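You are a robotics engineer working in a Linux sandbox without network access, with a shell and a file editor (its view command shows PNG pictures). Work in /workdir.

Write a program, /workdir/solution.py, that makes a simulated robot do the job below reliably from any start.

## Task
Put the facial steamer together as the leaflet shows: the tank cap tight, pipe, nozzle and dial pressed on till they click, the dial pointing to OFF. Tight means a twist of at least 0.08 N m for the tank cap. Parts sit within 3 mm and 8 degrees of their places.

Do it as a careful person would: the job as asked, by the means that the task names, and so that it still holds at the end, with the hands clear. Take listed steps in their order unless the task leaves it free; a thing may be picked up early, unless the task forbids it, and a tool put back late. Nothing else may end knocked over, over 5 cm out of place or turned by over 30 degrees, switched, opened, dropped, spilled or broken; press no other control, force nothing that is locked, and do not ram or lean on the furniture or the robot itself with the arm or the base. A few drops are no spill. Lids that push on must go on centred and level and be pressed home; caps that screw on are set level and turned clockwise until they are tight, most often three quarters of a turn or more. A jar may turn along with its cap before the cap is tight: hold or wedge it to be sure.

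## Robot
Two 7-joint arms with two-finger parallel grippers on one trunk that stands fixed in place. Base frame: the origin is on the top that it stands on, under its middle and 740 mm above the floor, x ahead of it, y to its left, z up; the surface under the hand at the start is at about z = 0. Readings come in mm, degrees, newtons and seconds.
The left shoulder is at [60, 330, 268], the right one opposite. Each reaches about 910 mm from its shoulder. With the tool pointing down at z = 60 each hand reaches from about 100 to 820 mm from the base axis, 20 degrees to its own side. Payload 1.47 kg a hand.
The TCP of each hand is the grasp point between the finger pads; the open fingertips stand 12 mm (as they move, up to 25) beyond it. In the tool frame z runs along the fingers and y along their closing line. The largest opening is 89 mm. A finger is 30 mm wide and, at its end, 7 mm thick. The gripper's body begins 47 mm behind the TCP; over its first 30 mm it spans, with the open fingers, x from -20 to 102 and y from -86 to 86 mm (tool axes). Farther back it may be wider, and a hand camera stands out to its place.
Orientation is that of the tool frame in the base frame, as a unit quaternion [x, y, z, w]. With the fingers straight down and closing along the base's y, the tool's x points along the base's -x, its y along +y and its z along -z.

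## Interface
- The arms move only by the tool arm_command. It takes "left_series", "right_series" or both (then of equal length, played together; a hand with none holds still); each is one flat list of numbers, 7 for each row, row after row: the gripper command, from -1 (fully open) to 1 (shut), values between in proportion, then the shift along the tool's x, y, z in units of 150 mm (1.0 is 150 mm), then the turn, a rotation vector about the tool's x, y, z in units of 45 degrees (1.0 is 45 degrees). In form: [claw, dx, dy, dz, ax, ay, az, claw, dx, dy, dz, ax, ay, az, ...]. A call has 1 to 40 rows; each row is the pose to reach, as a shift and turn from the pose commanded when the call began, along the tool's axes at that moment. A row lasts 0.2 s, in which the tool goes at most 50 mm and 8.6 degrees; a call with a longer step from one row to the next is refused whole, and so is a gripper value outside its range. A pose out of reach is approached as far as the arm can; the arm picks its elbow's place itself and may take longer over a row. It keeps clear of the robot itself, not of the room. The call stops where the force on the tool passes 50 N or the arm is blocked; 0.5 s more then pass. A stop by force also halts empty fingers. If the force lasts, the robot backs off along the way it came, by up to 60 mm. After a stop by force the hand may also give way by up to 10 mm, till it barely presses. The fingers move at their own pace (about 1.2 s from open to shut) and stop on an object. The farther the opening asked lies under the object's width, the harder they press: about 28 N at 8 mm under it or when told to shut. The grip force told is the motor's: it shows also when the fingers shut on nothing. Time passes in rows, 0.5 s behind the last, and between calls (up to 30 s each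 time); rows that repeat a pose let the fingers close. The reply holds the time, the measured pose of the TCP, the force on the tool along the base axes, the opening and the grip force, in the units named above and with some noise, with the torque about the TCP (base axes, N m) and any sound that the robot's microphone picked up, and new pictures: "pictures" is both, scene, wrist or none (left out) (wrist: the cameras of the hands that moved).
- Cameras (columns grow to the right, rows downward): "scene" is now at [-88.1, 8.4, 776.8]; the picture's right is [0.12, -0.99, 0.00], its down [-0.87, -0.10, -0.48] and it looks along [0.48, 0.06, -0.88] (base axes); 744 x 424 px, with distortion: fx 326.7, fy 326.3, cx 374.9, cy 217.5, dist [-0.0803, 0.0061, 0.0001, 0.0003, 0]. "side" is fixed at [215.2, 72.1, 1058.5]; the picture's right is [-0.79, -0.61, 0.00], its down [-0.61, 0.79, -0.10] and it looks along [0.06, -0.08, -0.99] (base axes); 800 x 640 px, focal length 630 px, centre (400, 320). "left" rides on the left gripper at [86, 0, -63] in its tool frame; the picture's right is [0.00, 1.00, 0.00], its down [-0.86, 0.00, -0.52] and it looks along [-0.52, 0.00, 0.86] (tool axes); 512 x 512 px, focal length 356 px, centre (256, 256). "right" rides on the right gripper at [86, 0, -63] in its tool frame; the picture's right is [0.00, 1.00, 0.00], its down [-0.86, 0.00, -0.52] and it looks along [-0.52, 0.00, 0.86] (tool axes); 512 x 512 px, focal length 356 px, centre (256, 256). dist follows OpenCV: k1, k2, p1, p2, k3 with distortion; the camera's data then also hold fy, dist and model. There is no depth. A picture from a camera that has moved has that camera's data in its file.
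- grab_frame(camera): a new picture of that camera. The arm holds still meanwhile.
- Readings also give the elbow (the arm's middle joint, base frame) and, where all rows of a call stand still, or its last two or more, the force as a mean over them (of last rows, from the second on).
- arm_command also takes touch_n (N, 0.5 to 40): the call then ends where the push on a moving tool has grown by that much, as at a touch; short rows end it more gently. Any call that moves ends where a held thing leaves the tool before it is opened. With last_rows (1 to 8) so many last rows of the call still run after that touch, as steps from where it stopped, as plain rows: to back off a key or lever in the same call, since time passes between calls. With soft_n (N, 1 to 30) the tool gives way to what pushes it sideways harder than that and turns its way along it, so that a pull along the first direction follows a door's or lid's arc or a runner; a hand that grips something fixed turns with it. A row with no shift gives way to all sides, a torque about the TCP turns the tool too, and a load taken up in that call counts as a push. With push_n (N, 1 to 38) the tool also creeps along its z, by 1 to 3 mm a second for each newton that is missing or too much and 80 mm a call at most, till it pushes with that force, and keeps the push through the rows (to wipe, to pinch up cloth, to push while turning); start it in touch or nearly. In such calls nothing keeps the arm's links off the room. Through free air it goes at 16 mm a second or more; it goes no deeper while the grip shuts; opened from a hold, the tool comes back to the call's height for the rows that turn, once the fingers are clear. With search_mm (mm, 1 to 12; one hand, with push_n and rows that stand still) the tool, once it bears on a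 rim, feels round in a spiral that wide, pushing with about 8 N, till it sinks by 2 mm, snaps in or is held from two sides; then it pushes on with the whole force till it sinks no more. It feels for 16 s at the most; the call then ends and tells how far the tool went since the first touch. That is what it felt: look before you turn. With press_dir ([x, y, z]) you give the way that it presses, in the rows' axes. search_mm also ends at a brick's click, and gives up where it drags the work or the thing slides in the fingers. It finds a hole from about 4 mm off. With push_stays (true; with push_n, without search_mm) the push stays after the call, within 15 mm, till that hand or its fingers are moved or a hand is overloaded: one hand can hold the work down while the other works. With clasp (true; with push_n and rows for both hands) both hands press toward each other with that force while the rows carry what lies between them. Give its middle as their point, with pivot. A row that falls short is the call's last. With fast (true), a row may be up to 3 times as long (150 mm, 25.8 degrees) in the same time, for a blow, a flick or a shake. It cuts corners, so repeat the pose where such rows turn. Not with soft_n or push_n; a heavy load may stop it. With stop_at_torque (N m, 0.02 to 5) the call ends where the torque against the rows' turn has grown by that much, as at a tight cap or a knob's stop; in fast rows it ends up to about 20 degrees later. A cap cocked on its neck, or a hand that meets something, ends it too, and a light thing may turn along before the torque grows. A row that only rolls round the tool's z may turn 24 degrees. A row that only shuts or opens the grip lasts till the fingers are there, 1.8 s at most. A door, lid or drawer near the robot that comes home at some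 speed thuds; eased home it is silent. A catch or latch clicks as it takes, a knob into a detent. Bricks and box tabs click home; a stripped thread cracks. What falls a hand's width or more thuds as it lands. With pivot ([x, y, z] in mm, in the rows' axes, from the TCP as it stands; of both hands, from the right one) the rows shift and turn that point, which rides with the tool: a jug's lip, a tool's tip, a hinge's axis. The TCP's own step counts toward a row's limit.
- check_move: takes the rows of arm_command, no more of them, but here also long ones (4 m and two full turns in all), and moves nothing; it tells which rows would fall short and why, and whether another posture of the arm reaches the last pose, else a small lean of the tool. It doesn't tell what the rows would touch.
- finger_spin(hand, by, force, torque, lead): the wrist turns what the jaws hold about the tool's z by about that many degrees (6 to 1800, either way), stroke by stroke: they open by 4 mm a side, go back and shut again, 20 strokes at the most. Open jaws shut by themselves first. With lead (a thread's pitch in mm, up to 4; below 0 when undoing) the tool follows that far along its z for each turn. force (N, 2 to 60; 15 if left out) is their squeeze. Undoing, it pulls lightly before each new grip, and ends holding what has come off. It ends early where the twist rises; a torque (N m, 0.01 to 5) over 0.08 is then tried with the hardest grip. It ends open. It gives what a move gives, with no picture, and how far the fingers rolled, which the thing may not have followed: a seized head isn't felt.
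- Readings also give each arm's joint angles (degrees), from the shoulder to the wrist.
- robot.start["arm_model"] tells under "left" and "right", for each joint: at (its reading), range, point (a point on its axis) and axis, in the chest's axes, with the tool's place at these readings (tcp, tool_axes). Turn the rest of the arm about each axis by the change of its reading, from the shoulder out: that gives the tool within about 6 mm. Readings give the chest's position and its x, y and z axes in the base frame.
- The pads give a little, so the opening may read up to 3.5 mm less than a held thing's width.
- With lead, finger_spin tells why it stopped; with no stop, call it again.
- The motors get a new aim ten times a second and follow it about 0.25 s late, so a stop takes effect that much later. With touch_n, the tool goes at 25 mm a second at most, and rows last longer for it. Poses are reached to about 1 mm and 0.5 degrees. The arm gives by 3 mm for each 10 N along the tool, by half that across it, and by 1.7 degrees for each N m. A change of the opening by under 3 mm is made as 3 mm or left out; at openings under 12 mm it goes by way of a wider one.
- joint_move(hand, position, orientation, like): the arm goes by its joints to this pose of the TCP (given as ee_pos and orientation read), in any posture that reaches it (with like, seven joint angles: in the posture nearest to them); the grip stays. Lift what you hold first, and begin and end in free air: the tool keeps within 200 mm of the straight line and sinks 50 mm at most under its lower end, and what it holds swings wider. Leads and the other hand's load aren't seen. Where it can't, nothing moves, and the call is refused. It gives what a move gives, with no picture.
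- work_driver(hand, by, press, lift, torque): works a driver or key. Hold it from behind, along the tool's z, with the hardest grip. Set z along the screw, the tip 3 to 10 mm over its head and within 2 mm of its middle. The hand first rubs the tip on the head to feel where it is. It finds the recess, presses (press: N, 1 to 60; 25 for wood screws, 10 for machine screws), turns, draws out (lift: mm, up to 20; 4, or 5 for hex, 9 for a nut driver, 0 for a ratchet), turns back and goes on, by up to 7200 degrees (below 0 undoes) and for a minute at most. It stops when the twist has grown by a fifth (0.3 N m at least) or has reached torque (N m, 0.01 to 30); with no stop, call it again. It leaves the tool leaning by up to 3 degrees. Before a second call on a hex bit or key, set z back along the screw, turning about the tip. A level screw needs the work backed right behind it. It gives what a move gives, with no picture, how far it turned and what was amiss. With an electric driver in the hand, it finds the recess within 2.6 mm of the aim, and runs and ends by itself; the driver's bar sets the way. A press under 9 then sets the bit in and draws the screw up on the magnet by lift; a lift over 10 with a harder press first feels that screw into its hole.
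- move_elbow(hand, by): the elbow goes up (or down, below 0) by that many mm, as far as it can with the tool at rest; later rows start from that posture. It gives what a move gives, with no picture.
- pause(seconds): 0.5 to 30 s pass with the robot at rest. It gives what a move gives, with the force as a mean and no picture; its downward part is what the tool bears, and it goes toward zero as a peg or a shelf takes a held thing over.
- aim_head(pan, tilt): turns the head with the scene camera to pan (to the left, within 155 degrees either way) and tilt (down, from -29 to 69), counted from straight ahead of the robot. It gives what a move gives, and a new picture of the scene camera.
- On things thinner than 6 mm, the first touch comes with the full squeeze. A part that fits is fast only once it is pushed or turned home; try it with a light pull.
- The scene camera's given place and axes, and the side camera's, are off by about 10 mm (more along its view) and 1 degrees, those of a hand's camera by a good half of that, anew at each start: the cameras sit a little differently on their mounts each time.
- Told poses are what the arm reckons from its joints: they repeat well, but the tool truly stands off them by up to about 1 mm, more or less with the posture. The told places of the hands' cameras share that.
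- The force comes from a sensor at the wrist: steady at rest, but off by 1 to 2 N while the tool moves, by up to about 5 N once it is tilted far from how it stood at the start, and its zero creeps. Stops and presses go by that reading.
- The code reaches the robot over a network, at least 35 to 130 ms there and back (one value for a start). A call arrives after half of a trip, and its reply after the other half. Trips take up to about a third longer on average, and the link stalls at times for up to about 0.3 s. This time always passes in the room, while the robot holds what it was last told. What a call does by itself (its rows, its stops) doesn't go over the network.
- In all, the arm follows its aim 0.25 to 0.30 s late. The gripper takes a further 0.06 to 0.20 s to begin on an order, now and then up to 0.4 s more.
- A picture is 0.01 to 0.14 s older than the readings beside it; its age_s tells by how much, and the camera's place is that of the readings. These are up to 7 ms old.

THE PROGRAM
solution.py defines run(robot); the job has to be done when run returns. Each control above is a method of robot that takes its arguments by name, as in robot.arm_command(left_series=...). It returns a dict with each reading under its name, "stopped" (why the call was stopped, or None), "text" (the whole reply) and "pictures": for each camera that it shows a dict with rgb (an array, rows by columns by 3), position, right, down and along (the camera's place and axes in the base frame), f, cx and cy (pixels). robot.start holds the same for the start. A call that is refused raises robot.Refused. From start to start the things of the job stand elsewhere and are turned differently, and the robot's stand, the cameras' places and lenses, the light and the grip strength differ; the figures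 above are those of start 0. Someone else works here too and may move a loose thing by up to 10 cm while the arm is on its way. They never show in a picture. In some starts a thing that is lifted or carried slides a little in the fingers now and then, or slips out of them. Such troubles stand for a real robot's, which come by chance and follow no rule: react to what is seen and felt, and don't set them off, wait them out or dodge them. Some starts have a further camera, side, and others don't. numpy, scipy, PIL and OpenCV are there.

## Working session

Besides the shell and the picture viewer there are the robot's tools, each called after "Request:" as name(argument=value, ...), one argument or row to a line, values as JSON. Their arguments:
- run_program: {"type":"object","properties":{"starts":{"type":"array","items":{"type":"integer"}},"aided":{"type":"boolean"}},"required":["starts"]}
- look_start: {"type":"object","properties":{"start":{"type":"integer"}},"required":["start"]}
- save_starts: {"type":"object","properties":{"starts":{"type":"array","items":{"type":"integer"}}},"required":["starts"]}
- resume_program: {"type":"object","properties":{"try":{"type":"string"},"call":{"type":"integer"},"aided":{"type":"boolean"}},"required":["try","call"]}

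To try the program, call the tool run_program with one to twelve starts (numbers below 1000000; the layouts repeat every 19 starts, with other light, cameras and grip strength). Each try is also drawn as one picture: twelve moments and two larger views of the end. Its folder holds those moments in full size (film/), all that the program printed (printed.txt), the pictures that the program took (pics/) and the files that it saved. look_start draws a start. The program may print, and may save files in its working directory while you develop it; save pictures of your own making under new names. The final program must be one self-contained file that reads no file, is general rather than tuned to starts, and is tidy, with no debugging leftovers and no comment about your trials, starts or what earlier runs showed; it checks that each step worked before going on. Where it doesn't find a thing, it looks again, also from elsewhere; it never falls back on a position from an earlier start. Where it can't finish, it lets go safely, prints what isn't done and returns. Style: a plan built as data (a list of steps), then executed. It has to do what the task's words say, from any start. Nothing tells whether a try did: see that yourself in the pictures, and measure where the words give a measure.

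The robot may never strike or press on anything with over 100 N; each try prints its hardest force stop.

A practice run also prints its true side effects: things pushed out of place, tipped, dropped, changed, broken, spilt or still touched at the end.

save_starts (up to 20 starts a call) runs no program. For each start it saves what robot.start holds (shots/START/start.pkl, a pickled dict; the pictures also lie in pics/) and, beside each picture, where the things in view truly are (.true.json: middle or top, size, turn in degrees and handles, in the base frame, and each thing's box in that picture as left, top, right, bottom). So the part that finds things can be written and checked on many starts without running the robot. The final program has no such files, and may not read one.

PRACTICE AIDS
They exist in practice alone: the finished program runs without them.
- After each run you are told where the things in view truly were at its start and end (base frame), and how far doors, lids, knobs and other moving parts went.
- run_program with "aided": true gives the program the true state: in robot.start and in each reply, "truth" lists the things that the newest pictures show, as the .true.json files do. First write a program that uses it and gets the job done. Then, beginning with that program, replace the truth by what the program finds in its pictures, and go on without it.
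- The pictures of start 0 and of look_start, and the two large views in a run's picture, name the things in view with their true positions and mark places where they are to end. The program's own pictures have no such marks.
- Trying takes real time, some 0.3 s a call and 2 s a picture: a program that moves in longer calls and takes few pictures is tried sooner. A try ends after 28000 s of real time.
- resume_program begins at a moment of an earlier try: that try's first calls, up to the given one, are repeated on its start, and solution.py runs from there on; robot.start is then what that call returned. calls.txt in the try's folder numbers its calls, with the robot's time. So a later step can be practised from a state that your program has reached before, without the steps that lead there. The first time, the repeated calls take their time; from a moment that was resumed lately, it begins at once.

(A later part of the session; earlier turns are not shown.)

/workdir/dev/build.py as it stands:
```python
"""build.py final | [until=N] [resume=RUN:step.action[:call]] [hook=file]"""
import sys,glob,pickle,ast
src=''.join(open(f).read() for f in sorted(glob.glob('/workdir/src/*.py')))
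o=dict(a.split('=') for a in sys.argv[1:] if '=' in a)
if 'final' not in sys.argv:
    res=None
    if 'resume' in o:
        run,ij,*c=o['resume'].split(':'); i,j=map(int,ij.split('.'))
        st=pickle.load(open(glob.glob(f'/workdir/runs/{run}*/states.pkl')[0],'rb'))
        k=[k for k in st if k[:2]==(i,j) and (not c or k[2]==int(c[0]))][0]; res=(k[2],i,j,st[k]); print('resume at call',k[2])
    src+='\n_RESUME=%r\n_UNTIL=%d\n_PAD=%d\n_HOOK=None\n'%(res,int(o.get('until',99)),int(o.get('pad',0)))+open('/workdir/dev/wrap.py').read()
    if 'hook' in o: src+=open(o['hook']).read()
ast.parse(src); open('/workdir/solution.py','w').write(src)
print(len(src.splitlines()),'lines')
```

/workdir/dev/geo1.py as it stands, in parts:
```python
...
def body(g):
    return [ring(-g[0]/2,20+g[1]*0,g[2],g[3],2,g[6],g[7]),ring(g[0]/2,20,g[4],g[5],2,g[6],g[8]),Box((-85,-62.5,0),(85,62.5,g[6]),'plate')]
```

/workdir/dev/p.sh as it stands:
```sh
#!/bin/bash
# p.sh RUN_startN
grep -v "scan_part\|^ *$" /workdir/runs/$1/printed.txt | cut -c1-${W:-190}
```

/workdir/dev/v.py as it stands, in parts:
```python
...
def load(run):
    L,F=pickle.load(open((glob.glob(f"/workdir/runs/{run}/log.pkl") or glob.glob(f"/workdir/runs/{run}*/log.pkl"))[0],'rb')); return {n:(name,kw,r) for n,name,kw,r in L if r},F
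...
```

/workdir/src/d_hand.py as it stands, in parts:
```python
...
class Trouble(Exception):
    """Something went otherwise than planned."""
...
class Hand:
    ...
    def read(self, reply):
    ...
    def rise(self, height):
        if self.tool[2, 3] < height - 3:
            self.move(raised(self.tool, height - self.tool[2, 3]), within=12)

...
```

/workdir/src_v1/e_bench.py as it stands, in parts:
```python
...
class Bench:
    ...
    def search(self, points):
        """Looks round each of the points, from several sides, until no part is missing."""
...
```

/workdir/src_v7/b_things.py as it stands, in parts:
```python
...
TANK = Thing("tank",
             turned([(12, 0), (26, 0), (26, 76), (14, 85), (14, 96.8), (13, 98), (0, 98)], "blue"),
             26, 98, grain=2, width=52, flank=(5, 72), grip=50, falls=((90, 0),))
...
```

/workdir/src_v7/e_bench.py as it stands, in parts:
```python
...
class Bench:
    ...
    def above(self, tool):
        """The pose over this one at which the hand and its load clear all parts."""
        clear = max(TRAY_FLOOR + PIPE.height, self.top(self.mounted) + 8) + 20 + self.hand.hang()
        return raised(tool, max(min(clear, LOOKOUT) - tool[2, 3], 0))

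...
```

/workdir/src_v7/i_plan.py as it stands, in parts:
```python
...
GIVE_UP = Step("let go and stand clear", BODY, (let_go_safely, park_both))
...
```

```bash
cd /workdir && python - <<'EOF'
import pickle,glob,re,numpy as np
for f in sorted(glob.glob('runs/049*/log.pkl')):
    L=pickle.load(open(f,'rb'))[0]; o=[]
    for n,name,kw,r in L:
        if r and name=='arm_command' and 'heard' in r['text']:
            s=next(k[:-7] for k in kw if k.endswith('_series'))
            o.append('%s z%.0f %sN j6 %.0f'%([l for l in r['text'].split('\n') if l.startswith('heard')][0][7:],r[s+'_ee_pos'][2],kw.get('push_n'),r[s+'_joint angles'][5]))
    print(f.split('/')[1],o)
tw=[]
for f in sorted(glob.glob('runs/04[14579]*/printed.txt')):
    T=open(f).read().split('\n')
    a=[l for l in T if 'tighten>twist_clockwise' in l]; z=[l for l in T if 'tighten>regrip_cap>set_opening' in l]
    g=lambda l:float(re.search(r'T\[([^\]]*)\]',l).group(1).split(',')[2])
    if a: tw.append(g(a[-1])-g(z[-1]))
print(len(tw),'final cap twist: min %.2f median %.2f max %.2f'%(min(tw),np.median(tw),max(tw)))
EOF
ls dev/h_*.py; sed -n 1,40p dev/h_inj.py
```

```text
049_start116 ['snap z171 26N j6 51', 'snap z221 26N j6 56', 'snap z91 20N j6 16']
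049_start117 ['snap z170 32N j6 51', 'snap z221 26N j6 60', 'snap z90 20N j6 23']
049_start120 ['snap z171 20N j6 52', 'snap z221 26N j6 55', 'snap z90 13N j6 16']
049_start121 ['snap z171 32N j6 51', 'snap z221 20N j6 53', 'snap z90 20N j6 14']
049_start131 ['snap z170 32N j6 51', 'snap z221 26N j6 57', 'snap z91 26N j6 23']
049_start139 ['snap z170 20N j6 52', 'snap z221 20N j6 56', 'snap z90 20N j6 16']
38 final cap twist: min 0.15 median 0.26 max 0.39
dev/h_depth.py
dev/h_drop.py
dev/h_inj.py
dev/h_pole.py
dev/h_reach.py
dev/h_room.py

_play0=Hand.play
_INJ={}; _FELL={}
class _Lost(Exception): pass
def _play1(self,poses,**o):
    w=_who(); L=self.load
    kind='lower' if 'bring>lower>feel' in w else 'rise' if 'bring>fly>rise' in w else 'move' if 'bring>fly' in w else None
    if L and L.part in _INJ and kind==_INJ[L.part][0] and len(poses)>1:
        kind,u=_INJ.pop(L.part); k=int(u*(len(poses)-1))
        rows=poses[:k+3]; rows=rows+rows[-1:]*(k+6-len(rows))
        ser=np.array(self.series(rows)[self.side+'_series']).reshape(-1,7)
        ser[k:,0]=1-2*(L.width+7)/FULL_OPENING
        self.read(self.robot.arm_command(**{self.side+'_series':ser.ravel().tolist()})); self.aim=self.tool
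        print('!! INJECT drop',L.part.name,kind,'at',self.carried()[:3,3]); _FELL[L.part]=(kind,_P[0].n)
        return _play0(self,[self.aim]*3)
    return _play0(self,poses,**o)
Hand.play=_play1
_NEEDS={TANK:FILTER,CAP:TANK,BASKET:PIPE,WICK:BASKET,NOZZLE:PIPE}
_hunt=hunt; _HUNTS={}
_over=Bench.overlook
def _over1(b,*a):
    if _who().endswith('hunt'):
        _HUNTS['n']=_HUNTS.get('n',0)+1
        if _HUNTS['n']>13: raise Trouble('hunt cut')
    return _over(b,*a)
Bench.overlook=_over1
def hunt(b,part): _HUNTS.clear(); return _hunt(b,part)
def _HOOK(p):
    rng=np.random.default_rng(int(abs(p.start['left_ee_pos'][0]*1000+p.start['right_ee_pos'][1]*10))+globals().get('_SEED',0))
    for q in PARTS: _INJ[q]=(rng.choice(['rise','move','lower'],p=[.2,.35,.45]),rng.uniform(0,1))
    b=Bench(p); failed=set(); res=[]
    for step in PLAN:
        if _NEEDS.get(step.part) in failed or step.part in failed: failed.add(step.part); continue
        n0=p.n; k0=len(_TROUBLES); ok=False; at=None
        for a in range(3):
            ok=attempt(b,step)
            if ok: break
            if not attempt(b,BACK_OFF): attempt(b,BACK_OFF)
            t=_TRUTH.get(step.part)
            if at is None and t: at=(apply(inverse(b.body),np.array(t['centre'])).round().astype(int).tolist(),t['tilt'])
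```

```bash
cd /workdir && cat > dev/h_giveup.py <<'EOF'

_bring=bring; _put=put_down
def bring(b,part):
    if part is TANK:
        b.hand.rise(b.above(b.hand.tool)[2,3]); raise Trouble('forced')
    return _bring(b,part)
def put_down(b):
    if b.body[1,3]<-100: raise Trouble('forced: no room')
    return _put(b)
EOF
python dev/build.py pad=1 hook=dev/h_giveup.py
```

```text
2289 lines
```

Request:
run_program(
  starts=[57,58],
  aided=true,
)

```text
start 57: the program ran to its end; ended at 422 s after 243 calls; force stops 0; side effects: none; picture: runs/050_start57/film.png
truly, at the start (base frame, mm): steamer body middle [299.0, 13.0, 32.0], turned -78.0 degrees; charcoal filter middle [345.0, 257.0, 19.0], turned -90.0 degrees; water tank middle [335.0, 322.0, 53.0], turned -90.0 degrees; aroma basket middle [271.0, -175.0, 18.0], turned -95.0 degrees; aroma wick middle [340.0, -186.0, 23.0], turned -95.0 degrees; tank cap middle [275.0, 192.0, 13.0], turned -90.0 degrees; steam pipe middle [321.0, -340.0, 54.0], turned -95.0 degrees; swivel nozzle middle [320.0, -257.0, 41.0], turned -75.0 degrees; dial knob middle [345.0, 197.0, 13.0], turned -150.0 degrees; steamer leaflet middle [590.0, -49.0, 133.0], turned -77.0 degrees; left steamer tray middle [305.0, 277.0, 7.0], turned -90.0 degrees; right steamer tray middle [293.0, -262.0, 7.0], turned -95.0 degrees
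truly, at the end (base frame, mm): steamer body middle [299.0, 13.0, 32.0], turned -78.0 degrees; charcoal filter middle [312.0, 59.0, 60.0], turned -62.0 degrees; water tank middle [293.0, 292.0, 53.0], turned -91.0 degrees; aroma basket middle [271.0, -175.0, 18.0], turned -95.0 degrees; aroma wick middle [340.0, -186.0, 23.0], turned -95.0 degrees; tank cap middle [275.0, 192.0, 13.0], turned -90.0 degrees; steam pipe middle [321.0, -340.0, 54.0], turned -95.0 degrees; swivel nozzle middle [320.0, -257.0, 41.0], turned -75.0 degrees; dial knob middle [345.0, 197.0, 13.0], turned -150.0 degrees; left steamer tray middle [305.0, 277.0, 7.0], turned -90.0 degrees; right steamer tray middle [293.0, -262.0, 7.0], turned -95.0 degrees; olive stock carton middle [690.0, -430.0, 55.0], turned -92.0 degrees; honey stock carton middle [690.0, 375.0, 55.0], turned -91.0 degrees; steamer leaflet middle [590.0, -49.0, 133.0], turned -77.0 degrees; aloe stock carton middle [690.0, 615.0, 55.0], turned -88.0 degrees
                                                                                                                                                                                                                                                                                                                                                                                                                                                                                                                                                                                                                                                                                                                                                                                                                                                                                                                                                                                                                                                                                                                                                                                                                                                                                                                                                                                                                                   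                                                                                                                                                                                                                                                                                                                                                                                                                                                                                                                                                                                                                                                                                                                                                                                                                                                                                                                                                                                                                                                                  
TROUBLES
 (103, 'forced')
 (133, 'forced')
 (164, 'forced')
 (193, 'forced')
 (222, 'forced')

start 58: the program ran to its end; ended at 271 s after 125 calls; force stops 0; side effects: none; picture: runs/050_start58/film.png
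truly, at the start (base frame, mm): steamer body middle [180.0, -160.0, 32.0], turned -90.0 degrees; charcoal filter middle [245.0, 57.0, 19.0], turned -90.0 degrees; water tank middle [235.0, 122.0, 53.0], turned -90.0 degrees; aroma basket middle [172.0, -442.0, 18.0], turned -84.0 degrees; aroma wick middle [242.0, -439.0, 23.0], turned -84.0 degrees; tank cap middle [175.0, -8.0, 13.0], turned -90.0 degrees; steam pipe middle [253.0, -594.0, 54.0], turned -84.0 degrees; swivel nozzle middle [236.0, -513.0, 41.0], turned -64.0 degrees; dial knob middle [245.0, -3.0, 13.0], turned -150.0 degrees; steamer leaflet middle [488.0, -222.0, 133.0], turned -103.0 degrees; left steamer tray middle [205.0, 77.0, 7.0], turned -90.0 degrees; right steamer tray middle [210.0, -523.0, 7.0], turned -84.0 degrees; honey stock carton middle [590.0, 175.0, 55.0], turned -91.0 degrees
truly, at the end (base frame, mm): steamer body middle [180.0, -160.0, 32.0], turned -90.0 degrees; charcoal filter middle [202.0, -118.0, 60.0], turned -165.0 degrees; water tank middle [236.0, 122.0, 53.0], turned -90.0 degrees; aroma basket middle [172.0, -442.0, 18.0], turned -84.0 degrees; aroma wick middle [242.0, -439.0, 23.0], turned -84.0 degrees; tank cap middle [175.0, -8.0, 13.0], turned -90.0 degrees; steam pipe middle [253.0, -594.0, 54.0], turned -84.0 degrees; swivel nozzle middle [236.0, -513.0, 41.0], turned -64.0 degrees; dial knob middle [245.0, -3.0, 13.0], turned -150.0 degrees; right steamer tray middle [210.0, -523.0, 7.0], turned -84.0 degrees; aloe stock carton middle [590.0, 415.0, 55.0], turned -88.0 degrees; honey stock carton middle [590.0, 175.0, 55.0], turned -91.0 degrees; olive stock carton middle [590.0, -630.0, 55.0], turned -92.0 degrees; left steamer tray middle [205.0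, 77.0, 7.0], turned -90.0 degrees; steamer leaflet middle [488.0, -222.0, 133.0], turned -103.0 degrees
                                                                                                                                                                                                                                                                                                                                                                                                                                                                                                                                                                                                                                                                                                                                                                                                                                                                                                                                                                                                                                                                                                                                                                                                                                                                                                                                                                                                                                                                                                                                                                                                                                                                                                                                                                                                                                                                                                                                                                                                                                                                                                                                                                                                                                 
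TROUBLES
 (109, 'forced')
 (110, 'forced: no room')
 (111, 'forced: no room')
 (111, 'forced')
 (112, 'forced: no room')
 (113, 'forced: no room')
 (113, 'forced')
 (114, 'forced: no room')
 (115, 'forced: no room')
 (115, 'forced')
 (116, 'forced: no room')
 (117, 'forced: no room')
 (117, 'forced')
 (118, 'forced: no room')
 (119, 'forced: no room')
```

```bash
cd /workdir && python dev/build.py final && for s in 57 58; do W=170 dev/p.sh 050_start$s | grep -v "fit \|check \|held " | grep -v "^!!" | tail -11; echo; done
```

```text
2150 lines
241 LOOK l back_off>put_down>study>overlook>look [305.6 331.3 221.4]
242 t420 l park_both>park>move [304.9 330.9 295.3] yaw-109 j7 64 F[ 0.4 -0.1 -0.4] T[0.02, 0.07, 0.0] w70.3  
243 t422 l park_both>park>move [369.1 413.  295.5] yaw-165 j7 6 F[ 0.4 -0.1 -0.5] T[0.02, 0.07, 0.0] w40.3  
Not done: put the tank over the filter; screw the cap tight; click the pipe into its socket; put the basket in the pipe; put the wick in the basket; click the nozzle onto
END calls 243 cpu 75
TROUBLES
 (103, 'forced')
 (133, 'forced')
 (164, 'forced')
 (193, 'forced')
 (222, 'forced')

 (112, 'forced: no room')
 (113, 'forced: no room')
 (113, 'forced')
 (114, 'forced: no room')
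 (115, 'forced: no room')
 (115, 'forced')
 (116, 'forced: no room')
 (117, 'forced: no room')
 (117, 'forced')
 (118, 'forced: no room')
 (119, 'forced: no room')
```

```bash
cd /workdir && grep "Not done" runs/050_start58/printed.txt | cut -c1-90; python dev/build.py final && cp solution.py dev/final_051.py && rm -rf src_v8 && cp -r src src_v8 && grep -c "DEV WRAPPER\|pickle\|truth" solution.py; awk 'length>120' solution.py | wc -l
```

```text
Not done: put the tank over the filter; screw the cap tight; click the pipe into its socke
2150 lines
0
0
```

Request:
run_program(
  starts=[200,201,202,203,204,205,206,207,208,209,210,211],
  aided=false,
)

```text
start 200: the program ran to its end; ended at 1678 s after 738 calls; force stops 0; side effects: none; picture: runs/051_start200/film.png
truly, at the start (base frame, mm): steamer body middle [214.0, -240.0, 32.0], turned -90.0 degrees; charcoal filter middle [245.0, 7.0, 19.0], turned -90.0 degrees; water tank middle [235.0, 72.0, 53.0], turned -90.0 degrees; aroma basket middle [174.0, -459.0, 18.0], turned -85.0 degrees; aroma wick middle [244.0, -458.0, 23.0], turned -85.0 degrees; tank cap middle [175.0, -58.0, 13.0], turned -90.0 degrees; steam pipe middle [252.0, -613.0, 54.0], turned -85.0 degrees; swivel nozzle middle [237.0, -532.0, 41.0], turned -65.0 degrees; dial knob middle [245.0, -53.0, 13.0], turned -150.0 degrees; steamer leaflet middle [490.0, -323.0, 133.0], turned -99.0 degrees; left steamer tray middle [205.0, 27.0, 7.0], turned -90.0 degrees; honey stock carton middle [590.0, 125.0, 55.0], turned -91.0 degrees; right steamer tray middle [211.0, -541.0, 7.0], turned -85.0 degrees
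truly, at the end (base frame, mm): steamer body middle [235.0, -208.0, 32.0], turned -110.0 degrees; charcoal filter middle [271.0, -175.0, 60.0], turned -127.0 degrees; water tank middle [318.0, 52.0, 33.0], turned -110.0 degrees; aroma basket middle [174.0, -459.0, 18.0], turned -85.0 degrees; aroma wick middle [244.0, -458.0, 23.0], turned -85.0 degrees; tank cap middle [175.0, -58.0, 13.0], turned -90.0 degrees; steam pipe middle [252.0, -613.0, 54.0], turned -85.0 degrees; swivel nozzle middle [237.0, -532.0, 41.0], turned -65.0 degrees; dial knob middle [245.0, -53.0, 13.0], turned -150.0 degrees; right steamer tray middle [211.0, -541.0, 7.0], turned -85.0 degrees; aloe stock carton middle [590.0, 365.0, 55.0], turned -88.0 degrees; honey stock carton middle [590.0, 125.0, 55.0], turned -91.0 degrees; steamer leaflet middle [490.0, -323.0, 133.0], turned -99.0 degrees; olive stock carton middle [590.0, -680.0, 55.0], turned -92.0 degrees
Trying to put the tank over the filter: the tank left the fingers.
Trying to put the tank over the filter: the tank is not to be seen.
Trying to put the tank over the filter: the tank is not to be seen.
Trying to put the tank over the filter: the tank is not to be seen.
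Trying to put the tank over the filter: the tank is not to be seen.
Not done: put the tank over the filter; screw the cap tight; click the pipe into its socket; put the basket in the pipe; put the wick in the basket; click the nozzle onto the pipe; click the dial on; see that the dial points to OFF; take the hands away.

start 201: the program ran to its end; ended at 957 s after 542 calls; force stops 0; side effects: none; picture: runs/051_start201/film.png
truly, at the start (base frame, mm): steamer body middle [205.0, -244.0, 32.0], turned -78.0 degrees; charcoal filter middle [245.0, 7.0, 19.0], turned -90.0 degrees; water tank middle [235.0, 72.0, 53.0], turned -90.0 degrees; aroma basket middle [163.0, -437.0, 18.0], turned -89.0 degrees; aroma wick middle [233.0, -441.0, 23.0], turned -89.0 degrees; tank cap middle [175.0, -58.0, 13.0], turned -90.0 degrees; steam pipe middle [231.0, -596.0, 54.0], turned -89.0 degrees; swivel nozzle middle [221.0, -514.0, 41.0], turned -69.0 degrees; dial knob middle [245.0, -53.0, 13.0], turned -150.0 degrees; steamer leaflet middle [470.0, -279.0, 133.0], turned -101.0 degrees; left steamer tray middle [205.0, 27.0, 7.0], turned -90.0 degrees; honey stock carton middle [590.0, 125.0, 55.0], turned -91.0 degrees; right steamer tray middle [195.0, -522.0, 7.0], turned -89.0 degrees
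truly, at the end (base frame, mm): steamer body middle [227.0, -210.0, 32.0], turned -99.0 degrees; charcoal filter middle [255.0, -172.0, 60.0], turned 171.0 degrees; water tank middle [255.0, -172.0, 94.0], turned -55.0 degrees; aroma basket middle [242.0, -257.0, 141.0], turned 114.0 degrees; aroma wick middle [243.0, -257.0, 149.0], turned 9.0 degrees; tank cap middle [255.0, -172.0, 139.0], turned 35.0 degrees; steam pipe middle [242.0, -257.0, 95.0], turned -22.0 degrees; swivel nozzle middle [233.0, -256.0, 168.0], turned -98.0 degrees; dial knob middle [190.0, -205.0, 54.0], turned -100.0 degrees; right steamer tray middle [195.0, -522.0, 7.0], turned -89.0 degrees; aloe stock carton middle [590.0, 365.0, 55.0], turned -88.0 degrees; honey stock carton middle [590.0, 125.0, 55.0], turned -91.0 degrees; olive stock carton middle [590.0, -680.0, 55.0], turned -92.0 degrees
Trying to click the nozzle onto the pipe: the nozzle has swung round in the fingers.
The steamer is put together.

start 202: the program ran to its end; ended at 820 s after 461 calls; force stops 0; side effects: none; picture: runs/051_start202/film.png
truly, at the start (base frame, mm): steamer body middle [193.0, -178.0, 32.0], turned -83.0 degrees; charcoal filter middle [245.0, 57.0, 19.0], turned -90.0 degrees; water tank middle [235.0, 122.0, 53.0], turned -90.0 degrees; aroma basket middle [173.0, -409.0, 18.0], turned -90.0 degrees; aroma wick middle [243.0, -414.0, 23.0], turned -90.0 degrees; tank cap middle [175.0, -8.0, 13.0], turned -90.0 degrees; steam pipe middle [237.0, -569.0, 54.0], turned -90.0 degrees; swivel nozzle middle [230.0, -487.0, 41.0], turned -70.0 degrees; dial knob middle [245.0, -3.0, 13.0], turned -150.0 degrees; steamer leaflet middle [481.0, -194.0, 133.0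], turned -96.0 degrees; honey stock carton middle [590.0, 175.0, 55.0], turned -91.0 degrees; right steamer tray middle [203.0, -494.0, 7.0], turned -90.0 degrees; left steamer tray middle [205.0, 77.0, 7.0], turned -90.0 degrees
truly, at the end (base frame, mm): steamer body middle [212.0, -144.0, 32.0], turned -83.0 degrees; charcoal filter middle [229.0, -100.0, 60.0], turned -98.0 degrees; water tank middle [228.0, -100.0, 94.0], turned -18.0 degrees; aroma basket middle [169.0, -492.0, 18.0], turned -88.0 degrees; aroma wick middle [243.0, -414.0, 23.0], turned -90.0 degrees; tank cap middle [228.0, -100.0, 139.0], turned 87.0 degrees; steam pipe middle [239.0, -185.0, 95.0], turned 7.0 degrees; swivel nozzle middle [230.0, -487.0, 41.0], turned -70.0 degrees; dial knob middle [245.0, -3.0, 13.0], turned -150.0 degrees; right steamer tray middle [203.0, -494.0, 7.0], turned -90.0 degrees; aloe stock carton middle [590.0, 415.0, 55.0], turned -88.0 degrees; honey stock carton middle [590.0, 175.0, 55.0], turned -91.0 degrees; olive stock carton middle [590.0, -630.0, 55.0], turned -92.0 degrees; left steamer tray middle [205.0, 77.0, 7.0], turned -90.0 degrees; steamer leaflet middle [481.0, -194.0, 133.0], turned -96.0 degrees
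Trying to put the basket in the pipe: the right hand fell short.
Trying to put the basket in the pipe: the right hand fell short.
Trying to put the basket in the pipe: the right hand fell short.
Trying to put the basket in the pipe: the right hand fell short.
Trying to put the basket in the pipe: the right hand fell short.
Not done: put the basket in the pipe; put the wick in the basket; click the nozzle onto the pipe; click the dial on; see that the dial points to OFF; take the hands away.

start 203: the program ran to its end; ended at 741 s after 448 calls; force stops 0; side effects: none; picture: runs/051_start203/film.png
truly, at the start (base frame, mm): steamer body middle [193.0, -203.0, 32.0], turned -88.0 degrees; charcoal filter middle [248.0, 57.0, 19.0], turned -91.0 degrees; water tank middle [238.0, 122.0, 53.0], turned -91.0 degrees; aroma basket middle [165.0, -441.0, 18.0], turned -81.0 degrees; aroma wick middle [235.0, -435.0, 23.0], turned -81.0 degrees; tank cap middle [177.0, -7.0, 13.0], turned -91.0 degrees; steam pipe middle [254.0, -589.0, 54.0], turned -81.0 degrees; swivel nozzle middle [233.0, -510.0, 41.0], turned -61.0 degrees; dial knob middle [247.0, -3.0, 13.0], turned -151.0 degrees; steamer leaflet middle [508.0, -239.0, 133.0], turned -86.0 degrees; left steamer tray middle [208.0, 77.0, 7.0], turned -91.0 degrees; honey stock carton middle [590.0, 175.0, 55.0], turned -91.0 degrees; right steamer tray middle [208.0, -521.0, 7.0], turned -81.0 degrees
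truly, at the end (base frame, mm): steamer body middle [193.0, -165.0, 32.0], turned -84.0 degrees; charcoal filter middle [211.0, -121.0, 60.0], turned -175.0 degrees; water tank middle [210.0, -121.0, 94.0], turned -72.0 degrees; aroma basket middle [219.0, -206.0, 141.0], turned -1.0 degrees; aroma wick middle [220.0, -206.0, 149.0], turned -15.0 degrees; tank cap middle [210.0, -121.0, 139.0], turned 49.0 degrees; steam pipe middle [219.0, -207.0, 95.0], turned 15.0 degrees; swivel nozzle middle [210.0, -208.0, 169.0], turned -84.0 degrees; dial knob middle [156.0, -169.0, 54.0], turned -83.0 degrees; right steamer tray middle [208.0, -521.0, 7.0], turned -81.0 degrees; aloe stock carton middle [590.0, 415.0, 55.0], turned -88.0 degrees; honey stock carton middle [590.0, 175.0, 55.0], turned -91.0 degrees; olive stock carton middle [590.0, -630.0, 55.0], turned -92.0 degrees; left steamer tray middle [208.0, 77.0, 7.0], turned -91.0 degrees; steamer leaflet middle [508.0, -239.0, 133.0], turned -86.0 degrees
The steamer is put together.

start 204: the program ran to its end; ended at 814 s after 444 calls; force stops 0; side effects: none; picture: runs/051_start204/film.png
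truly, at the start (base frame, mm): steamer body middle [308.0, 23.0, 32.0], turned -78.0 degrees; charcoal filter middle [345.0, 257.0, 19.0], turned -90.0 degrees; water tank middle [335.0, 322.0, 53.0], turned -90.0 degrees; aroma basket middle [273.0, -208.0, 18.0], turned -80.0 degrees; aroma wick middle [343.0, -200.0, 23.0], turned -80.0 degrees; tank cap middle [275.0, 192.0, 13.0], turned -90.0 degrees; steam pipe middle [366.0, -354.0, 54.0], turned -80.0 degrees; swivel nozzle middle [343.0, -274.0, 41.0], turned -60.0 degrees; dial knob middle [345.0, 197.0, 13.0], turned -150.0 degrees; steamer leaflet middle [564.0, -81.0, 133.0], turned -91.0 degrees; right steamer tray middle [318.0, -286.0, 7.0], turned -80.0 degrees; left steamer tray middle [305.0, 277.0, 7.0], turned -90.0 degrees; honey stock carton middle [690.0, 375.0, 55.0], turned -91.0 degrees; olive stock carton middle [690.0, -430.0, 55.0], turned -92.0 degrees
truly, at the end (base frame, mm): steamer body middle [308.0, 23.0, 32.0], turned -78.0 degrees; charcoal filter middle [322.0, 69.0, 60.0], turned -108.0 degrees; water tank middle [322.0, 69.0, 94.0], turned -90.0 degrees; aroma basket middle [339.0, -15.0, 141.0], turned -64.0 degrees; aroma wick middle [339.0, -15.0, 149.0], turned -83.0 degrees; tank cap middle [322.0, 69.0, 139.0], turned -42.0 degrees; steam pipe middle [339.0, -15.0, 95.0], turned -39.0 degrees; swivel nozzle middle [330.0, -17.0, 168.0], turned -78.0 degrees; dial knob middle [272.0, 16.0, 54.0], turned -78.0 degrees; right steamer tray middle [318.0, -286.0, 7.0], turned -80.0 degrees; left steamer tray middle [305.0, 277.0, 7.0], turned -90.0 degrees; olive stock carton middle [690.0, -430.0, 55.0], turned -92.0 degrees; honey stock carton middle [690.0,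 375.0, 55.0], turned -91.0 degrees; steamer leaflet middle [564.0, -81.0, 133.0], turned -91.0 degrees; aloe stock carton middle [690.0, 615.0, 55.0], turned -88.0 degrees
Trying to click the nozzle onto the pipe: the nozzle is 7 degrees off.
The steamer is put together.

start 205: the program ran to its end; ended at 760 s after 415 calls; force stops 0; side effects: none; picture: runs/051_start205/film.png
truly, at the start (base frame, mm): steamer body middle [238.0, 81.0, 32.0], turned -88.0 degrees; charcoal filter middle [295.0, 307.0, 19.0], turned -90.0 degrees; water tank middle [285.0, 372.0, 53.0], turned -90.0 degrees; aroma basket middle [221.0, -177.0, 18.0], turned -84.0 degrees; aroma wick middle [291.0, -175.0, 23.0], turned -84.0 degrees; tank cap middle [225.0, 242.0, 13.0], turned -90.0 degrees; steam pipe middle [302.0, -330.0, 54.0], turned -84.0 degrees; swivel nozzle middle [285.0, -249.0, 41.0], turned -64.0 degrees; dial knob middle [295.0, 247.0, 13.0], turned -150.0 degrees; left steamer tray middle [255.0, 327.0, 7.0], turned -90.0 degrees; steamer leaflet middle [558.0, 21.0, 133.0], turned -105.0 degrees; right steamer tray middle [259.0, -259.0, 7.0], turned -84.0 degrees; honey stock carton middle [640.0, 425.0, 55.0], turned -91.0 degrees
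truly, at the end (base frame, mm): steamer body middle [238.0, 81.0, 32.0], turned -88.0 degrees; charcoal filter middle [259.0, 124.0, 60.0], turned -88.0 degrees; water tank middle [258.0, 124.0, 94.0], turned -70.0 degrees; aroma basket middle [262.0, 38.0, 141.0], turned -68.0 degrees; aroma wick middle [263.0, 38.0, 149.0], turned -67.0 degrees; tank cap middle [258.0, 124.0, 139.0], turned -25.0 degrees; steam pipe middle [262.0, 38.0, 95.0], turned -21.0 degrees; swivel nozzle middle [253.0, 38.0, 168.0], turned -88.0 degrees; dial knob middle [201.0, 80.0, 54.0], turned -88.0 degrees; right steamer tray middle [259.0, -259.0, 7.0], turned -84.0 degrees; left steamer tray middle [255.0, 327.0, 7.0], turned -90.0 degrees; olive stock carton middle [640.0, -380.0, 55.0], turned -92.0 degrees; honey stock carton middle [640.0, 425.0, 55.0], turned -91.0 degrees; aloe stock carton middle [640.0, 665.0, 55.0], turned -88.0 degrees
The steamer is put together.

start 206: the program ran to its end; ended at 756 s after 413 calls; force stops 0; side effects: none; picture: runs/051_start206/film.png
truly, at the start (base frame, mm): steamer body middle [265.0, 82.0, 32.0], turned -92.0 degrees; charcoal filter middle [295.0, 307.0, 19.0], turned -90.0 degrees; water tank middle [285.0, 372.0, 53.0], turned -90.0 degrees; aroma basket middle [222.0, -188.0, 18.0], turned -82.0 degrees; aroma wick middle [292.0, -183.0, 23.0], turned -82.0 degrees; tank cap middle [225.0, 242.0, 13.0], turned -90.0 degrees; steam pipe middle [308.0, -338.0, 54.0], turned -82.0 degrees; swivel nozzle middle [289.0, -257.0, 41.0], turned -62.0 degrees; dial knob middle [295.0, 247.0, 13.0], turned -150.0 degrees; steamer leaflet middle [531.0, -4.0, 133.0], turned -77.0 degrees; left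 steamer tray middle [255.0, 327.0, 7.0], turned -90.0 degrees; honey stock carton middle [640.0, 425.0, 55.0], turned -91.0 degrees; olive stock carton middle [640.0, -380.0, 55.0], turned -92.0 degrees; right steamer tray middle [263.0, -268.0, 7.0], turned -82.0 degrees
truly, at the end (base frame, mm): steamer body middle [265.0, 82.0, 32.0], turned -92.0 degrees; charcoal filter middle [289.0, 123.0, 60.0], turned -107.0 degrees; water tank middle [288.0, 123.0, 94.0], turned -100.0 degrees; aroma basket middle [285.0, 37.0, 141.0], turned -74.0 degrees; aroma wick middle [285.0, 38.0, 149.0], turned -68.0 degrees; tank cap middle [288.0, 123.0, 139.0], turned 139.0 degrees; steam pipe middle [285.0, 37.0, 95.0], turned -20.0 degrees; swivel nozzle middle [276.0, 37.0, 168.0], turned -92.0 degrees; dial knob middle [228.0, 83.0, 54.0], turned -93.0 degrees; right steamer tray middle [263.0, -268.0, 7.0], turned -82.0 degrees; left steamer tray middle [255.0, 327.0, 7.0], turned -90.0 degrees; olive stock carton middle [640.0, -380.0, 55.0], turned -92.0 degrees; honey stock carton middle [640.0, 425.0, 55.0], turned -91.0 degrees; aloe stock carton middle [640.0, 665.0, 55.0], turned -88.0 degrees; steamer leaflet middle [531.0, -4.0, 133.0], turned -77.0 degrees
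The steamer is put together.

start 207: the program ran to its end; ended at 1075 s after 584 calls; force stops 0; side effects: none; picture: runs/051_start207/film.png
truly, at the start (base frame, mm): steamer body middle [266.0, 65.0, 32.0], turned -86.0 degrees; charcoal filter middle [295.0, 307.0, 19.0], turned -90.0 degrees; water tank middle [285.0, 372.0, 53.0], turned -90.0 degrees; aroma basket middle [220.0, -168.0, 18.0], turned -92.0 degrees; aroma wick middle [290.0, -175.0, 23.0], turned -92.0 degrees; tank cap middle [225.0, 242.0, 13.0], turned -90.0 degrees; steam pipe middle [279.0, -330.0, 54.0], turned -92.0 degrees; swivel nozzle middle [274.0, -248.0, 41.0], turned -72.0 degrees; dial knob middle [295.0, 247.0, 13.0], turned -150.0 degrees; steamer leaflet middle [531.0, 67.0, 133.0], turned -76.0 degrees; olive stock carton middle [640.0, -380.0, 55.0], turned -92.0 degrees; right steamer tray middle [247.0, -254.0, 7.0], turned -92.0 degrees; aloe stock carton middle [640.0, 665.0, 55.0], turned -88.0 degrees; left steamer tray middle [255.0, 327.0, 7.0], turned -90.0 degrees
truly, at the end (base frame, mm): steamer body middle [266.0, 65.0, 32.0], turned -86.0 degrees; charcoal filter middle [285.0, 109.0, 60.0], turned -71.0 degrees; water tank middle [285.0, 108.0, 94.0], turned -69.0 degrees; aroma basket middle [291.0, 23.0, 141.0], turned -72.0 degrees; aroma wick middle [290.0, 23.0, 149.0], turned -54.0 degrees; tank cap middle [285.0, 108.0, 139.0], turned 153.0 degrees; steam pipe middle [291.0, 23.0, 95.0], turned -36.0 degrees; swivel nozzle middle [54.0, 75.0, 19.0], turned -105.0 degrees; dial knob middle [295.0, 247.0, 13.0], turned -150.0 degrees; right steamer tray middle [247.0, -254.0, 7.0], turned -92.0 degrees; left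 steamer tray middle [255.0, 327.0, 7.0], turned -90.0 degrees; olive stock carton middle [640.0, -380.0, 55.0], turned -92.0 degrees; honey stock carton middle [640.0, 425.0, 55.0], turned -91.0 degrees; aloe stock carton middle [640.0, 665.0, 55.0], turned -88.0 degrees
Trying to click the nozzle onto the pipe: the nozzle is not to be seen on its seat.
Trying to click the nozzle onto the pipe: no hand can take the nozzle.
Trying to click the nozzle onto the pipe: no hand can take the nozzle.
Trying to click the nozzle onto the pipe: no hand can take the nozzle.
Trying to click the nozzle onto the pipe: no hand can take the nozzle.
Not done: click the nozzle onto the pipe; click the dial on; see that the dial points to OFF; take the hands away.

start 208: the program ran to its end; ended at 1272 s after 1129 calls; force stops 0; side effects: none; picture: runs/051_start208/film.png
truly, at the start (base frame, mm): steamer body middle [205.0, -201.0, 32.0], turned -81.0 degrees; charcoal filter middle [245.0, 57.0, 19.0], turned -90.0 degrees; water tank middle [235.0, 122.0, 53.0], turned -90.0 degrees; aroma basket middle [175.0, -443.0, 18.0], turned -71.0 degrees; aroma wick middle [243.0, -425.0, 23.0], turned -71.0 degrees; tank cap middle [175.0, -8.0, 13.0], turned -90.0 degrees; steam pipe middle [289.0, -573.0, 54.0], turned -71.0 degrees; swivel nozzle middle [254.0, -498.0, 41.0], turned -51.0 degrees; dial knob middle [245.0, -3.0, 13.0], turned -150.0 degrees; steamer leaflet middle [497.0, -242.0, 133.0], turned -89.0 degrees; left steamer tray middle [205.0, 77.0, 7.0], turned -90.0 degrees; honey stock carton middle [590.0, 175.0, 55.0], turned -91.0 degrees; right steamer tray middle [231.0, -513.0, 7.0], turned -71.0 degrees
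truly, at the end (base frame, mm): steamer body middle [228.0, -168.0, 32.0], turned -102.0 degrees; charcoal filter middle [258.0, -131.0, 60.0], turned -90.0 degrees; water tank middle [257.0, -131.0, 94.0], turned 9.0 degrees; aroma basket middle [241.0, -215.0, 141.0], turned 38.0 degrees; aroma wick middle [241.0, -216.0, 149.0], turned -7.0 degrees; tank cap middle [257.0, -131.0, 139.0], turned 54.0 degrees; steam pipe middle [241.0, -216.0, 95.0], turned 15.0 degrees; swivel nozzle middle [232.0, -214.0, 168.0], turned -101.0 degrees; dial knob middle [245.0, -3.0, 13.0], turned -150.0 degrees; left steamer tray middle [205.0, 77.0, 7.0], turned -90.0 degrees; aloe stock carton middle [590.0, 415.0, 55.0], turned -88.0 degrees; honey stock carton middle [590.0, 175.0, 55.0], turned -91.0 degrees; steamer leaflet middle [497.0, -242.0, 133.0], turned -89.0 degrees
Trying to put the filter in its seat: the filter left the fingers.
Trying to put the filter in its seat: the right hand fell short.
Trying to put the filter in its seat: the right hand fell short.
Trying to put the filter in its seat: the filter left the fingers.
Trying to click the nozzle onto the pipe: the hand cannot set the nozzle on its seat.
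Trying to back off: the right hand fell short.
Trying to back off: the right hand fell short.
Trying to click the nozzle onto the pipe: the hand cannot set the nozzle on its seat.
Trying to back off: there is no room to put the nozzle down.
Trying to click the dial on: the hand cannot set the dial on its seat.
Trying to back off: there is no room to put the dial down.
Trying to back off: there is no room to put the dial down.
Trying to click the dial on: the hand cannot set the dial on its seat.
Trying to back off: there is no room to put the dial down.
Trying to back off: there is no room to put the dial down.
Trying to click the dial on: the hand cannot set the dial on its seat.
Trying to back off: there is no room to put the dial down.
Trying to back off: there is no room to put the dial down.
Trying to click the dial on: the hand cannot set the dial on its seat.
Trying to back off: there is no room to put the dial down.
Trying to back off: there is no room to put the dial down.
Trying to click the dial on: the hand cannot set the dial on its seat.
Trying to back off: there is no room to put the dial down.
Trying to back off: there is no room to put the dial down.
Trying to let go and stand clear: row 1 steps farther than a row can; nothing moved.
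Not done: click the dial on; see that the dial points to OFF; take the hands away.

start 209: the program ran to its end; ended at 801 s after 430 calls; force stops 0; side effects: none; picture: runs/051_start209/film.png
truly, at the start (base frame, mm): steamer body middle [299.0, 13.0, 32.0], turned -78.0 degrees; charcoal filter middle [345.0, 257.0, 19.0], turned -90.0 degrees; water tank middle [335.0, 322.0, 53.0], turned -90.0 degrees; aroma basket middle [271.0, -174.0, 18.0], turned -95.0 degrees; aroma wick middle [340.0, -186.0, 23.0], turned -95.0 degrees; tank cap middle [275.0, 192.0, 13.0], turned -90.0 degrees; steam pipe middle [321.0, -340.0, 54.0], turned -95.0 degrees; swivel nozzle middle [320.0, -257.0, 41.0], turned -75.0 degrees; dial knob middle [345.0, 197.0, 13.0], turned -150.0 degrees; left steamer tray middle [305.0, 277.0, 7.0], turned -90.0 degrees; steamer leaflet middle [590.0, -49.0, 133.0], turned -77.0 degrees; right steamer tray middle [293.0, -262.0, 7.0], turned -95.0 degrees; honey stock carton middle [690.0, 375.0, 55.0], turned -91.0 degrees
truly, at the end (base frame, mm): steamer body middle [299.0, 13.0, 32.0], turned -78.0 degrees; charcoal filter middle [312.0, 59.0, 60.0], turned -63.0 degrees; water tank middle [312.0, 59.0, 94.0], turned -41.0 degrees; aroma basket middle [330.0, -25.0, 141.0], turned -83.0 degrees; aroma wick middle [330.0, -25.0, 149.0], turned -83.0 degrees; tank cap middle [312.0, 59.0, 139.0], turned -176.0 degrees; steam pipe middle [330.0, -25.0, 95.0], turned -53.0 degrees; swivel nozzle middle [321.0, -27.0, 168.0], turned -78.0 degrees; dial knob middle [263.0, 5.0, 54.0], turned -78.0 degrees; right steamer tray middle [293.0, -262.0, 7.0], turned -95.0 degrees; left steamer tray middle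 [305.0, 277.0, 7.0], turned -90.0 degrees; olive stock carton middle [690.0, -430.0, 55.0], turned -92.0 degrees; honey stock carton middle [690.0, 375.0, 55.0], turned -91.0 degrees; aloe stock carton middle [690.0, 615.0, 55.0], turned -88.0 degrees; steamer leaflet middle [590.0, -49.0, 133.0], turned -77.0 degrees
The steamer is put together.

start 210: the program ran to its end; ended at 797 s after 447 calls; force stops 0; side effects: none; picture: runs/051_start210/film.png
truly, at the start (base frame, mm): steamer body middle [180.0, -160.0, 32.0], turned -90.0 degrees; charcoal filter middle [245.0, 57.0, 19.0], turned -90.0 degrees; water tank middle [235.0, 122.0, 53.0], turned -90.0 degrees; aroma basket middle [172.0, -442.0, 18.0], turned -84.0 degrees; aroma wick middle [242.0, -439.0, 23.0], turned -84.0 degrees; tank cap middle [175.0, -8.0, 13.0], turned -90.0 degrees; steam pipe middle [253.0, -594.0, 54.0], turned -84.0 degrees; swivel nozzle middle [236.0, -513.0, 41.0], turned -64.0 degrees; dial knob middle [245.0, -3.0, 13.0], turned -150.0 degrees; steamer leaflet middle [488.0, -222.0, 133.0], turned -103.0 degrees; honey stock carton middle [590.0, 175.0, 55.0], turned -91.0 degrees; left steamer tray middle [205.0, 77.0, 7.0], turned -90.0 degrees; right steamer tray middle [210.0, -523.0, 7.0], turned -84.0 degrees
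truly, at the end (base frame, mm): steamer body middle [180.0, -160.0, 32.0], turned -90.0 degrees; charcoal filter middle [203.0, -118.0, 60.0], turned -90.0 degrees; water tank middle [202.0, -118.0, 94.0], turned -29.0 degrees; aroma basket middle [202.0, -204.0, 141.0], turned 5.0 degrees; aroma wick middle [203.0, -204.0, 149.0], turned 4.0 degrees; tank cap middle [202.0, -118.0, 139.0], turned 76.0 degrees; steam pipe middle [202.0, -204.0, 95.0], turned -128.0 degrees; swivel nozzle middle [193.0, -204.0, 168.0], turned -90.0 degrees; dial knob middle [143.0, -160.0, 54.0], turned -91.0 degrees; right steamer tray middle [210.0, -523.0, 7.0], turned -84.0 degrees; aloe stock carton middle [590.0, 415.0, 55.0], turned -88.0 degrees; honey stock carton middle [590.0, 175.0, 55.0], turned -91.0 degrees; olive stock carton middle [590.0, -630.0, 55.0], turned -92.0 degrees; left steamer tray middle [205.0, 77.0, 7.0], turned -90.0 degrees; steamer leaflet middle [488.0, -222.0, 133.0], turned -103.0 degrees
The steamer is put together.

start 211: the program ran to its end; ended at 783 s after 445 calls; force stops 0; side effects: none; picture: runs/051_start211/film.png
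truly, at the start (base frame, mm): steamer body middle [299.0, 24.0, 32.0], turned -91.0 degrees; charcoal filter middle [345.0, 257.0, 19.0], turned -90.0 degrees; water tank middle [335.0, 322.0, 53.0], turned -90.0 degrees; aroma basket middle [273.0, -227.0, 18.0], turned -76.0 degrees; aroma wick middle [342.0, -215.0, 23.0], turned -76.0 degrees; tank cap middle [275.0, 192.0, 13.0], turned -90.0 degrees; steam pipe middle [375.0, -366.0, 54.0], turned -76.0 degrees; swivel nozzle middle [347.0, -289.0, 41.0], turned -56.0 degrees; dial knob middle [345.0, 197.0, 13.0], turned -150.0 degrees; left steamer tray middle [305.0, 277.0, 7.0], turned -90.0 degrees; steamer leaflet middle [608.0, -7.0, 133.0], turned -98.0 degrees; right steamer tray middle [323.0, -302.0, 7.0], turned -76.0 degrees; honey stock carton middle [690.0, 375.0, 55.0], turned -91.0 degrees
truly, at the end (base frame, mm): steamer body middle [299.0, 24.0, 32.0], turned -91.0 degrees; charcoal filter middle [322.0, 65.0, 60.0], turned -92.0 degrees; water tank middle [322.0, 65.0, 94.0], turned -47.0 degrees; aroma basket middle [320.0, -20.0, 141.0], turned -62.0 degrees; aroma wick middle [320.0, -20.0, 149.0], turned -92.0 degrees; tank cap middle [322.0, 65.0, 139.0], turned -17.0 degrees; steam pipe middle [320.0, -20.0, 95.0], turned -32.0 degrees; swivel nozzle middle [311.0, -20.0, 168.0], turned -91.0 degrees; dial knob middle [262.0, 25.0, 54.0], turned -91.0 degrees; right steamer tray middle [323.0, -302.0, 7.0], turned -76.0 degrees; left steamer tray middle [305.0, 277.0, 7.0], turned -90.0 degrees; olive stock carton middle [690.0, -430.0, 55.0], turned -92.0 degrees; honey stock carton middle [690.0, 375.0, 55.0], turned -91.0 degrees; aloe stock carton middle [690.0, 615.0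, 55.0], turned -88.0 degrees
The steamer is put together.
```

```bash
cd /workdir
python dev/build.py pad=1; ls runs/051_start200/pics | grep png | tr '\n' ' ' | cut -c1-1500; echo; ls runs/051_start207/pics | grep png | tail -32 | tr '\n' ' '
```

```text
2280 lines
000_left.png 000_right.png 000_scene.png 000_side.png 001_scene.png 010_scene.png 016_right.png 021_right.png 028_right.png 032_right.png 035_right.png 042_right.png 047_right.png 054_right.png 058_right.png 100_right.png 107_right.png 111_right.png 119_right.png 122_right.png 131_right.png 135_right.png 139_right.png 143_right.png 149_right.png 155_right.png 161_right.png 166_right.png 171_right.png 176_right.png 182_right.png 187_right.png 189_right.png 197_right.png 199_right.png 207_right.png 220_right.png 223_right.png 235_right.png 240_right.png 245_right.png 250_right.png 255_right.png 258_right.png 263_right.png 268_right.png 273_right.png 279_right.png 282_right.png 286_right.png 290_right.png 293_right.png 297_right.png 300_right.png 305_right.png 309_right.png 313_right.png 317_right.png 321_right.png 324_right.png 328_right.png 332_right.png 335_right.png 339_right.png 343_right.png 346_right.png 350_right.png 354_right.png 357_right.png 360_right.png 365_right.png 368_right.png 371_right.png 374_right.png 378_right.png 381_right.png 385_right.png 388_right.png 394_right.png 399_right.png 404_right.png 408_right.png 412_right.png 417_right.png 420_right.png 423_right.png 427_right.png 431_right.png 435_right.png 439_right.png 442_right.png 446_right.png 449_right.png 454_right.png 459_right.png 462_right.png 466_right.png 470_right.png 474_right.png 479_right.png 483_right.png 488_right.png 494_right.png 499_right.png 504_right.png 510_right.png 515_right.png 521_

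352_right.png 360_right.png 362_right.png 369_right.png 382_right.png 386_right.png 391_right.png 393_right.png 401_right.png 404_right.png 441_left.png 445_left.png 448_left.png 452_left.png 456_left.png 460_left.png 463_left.png 469_left.png 474_left.png 481_left.png 498_left.png 503_left.png 517_right.png 536_left.png 541_left.png 555_right.png 574_left.png 579_left.png 595_right.png 614_left.png 620_left.png 634_right.png 
```

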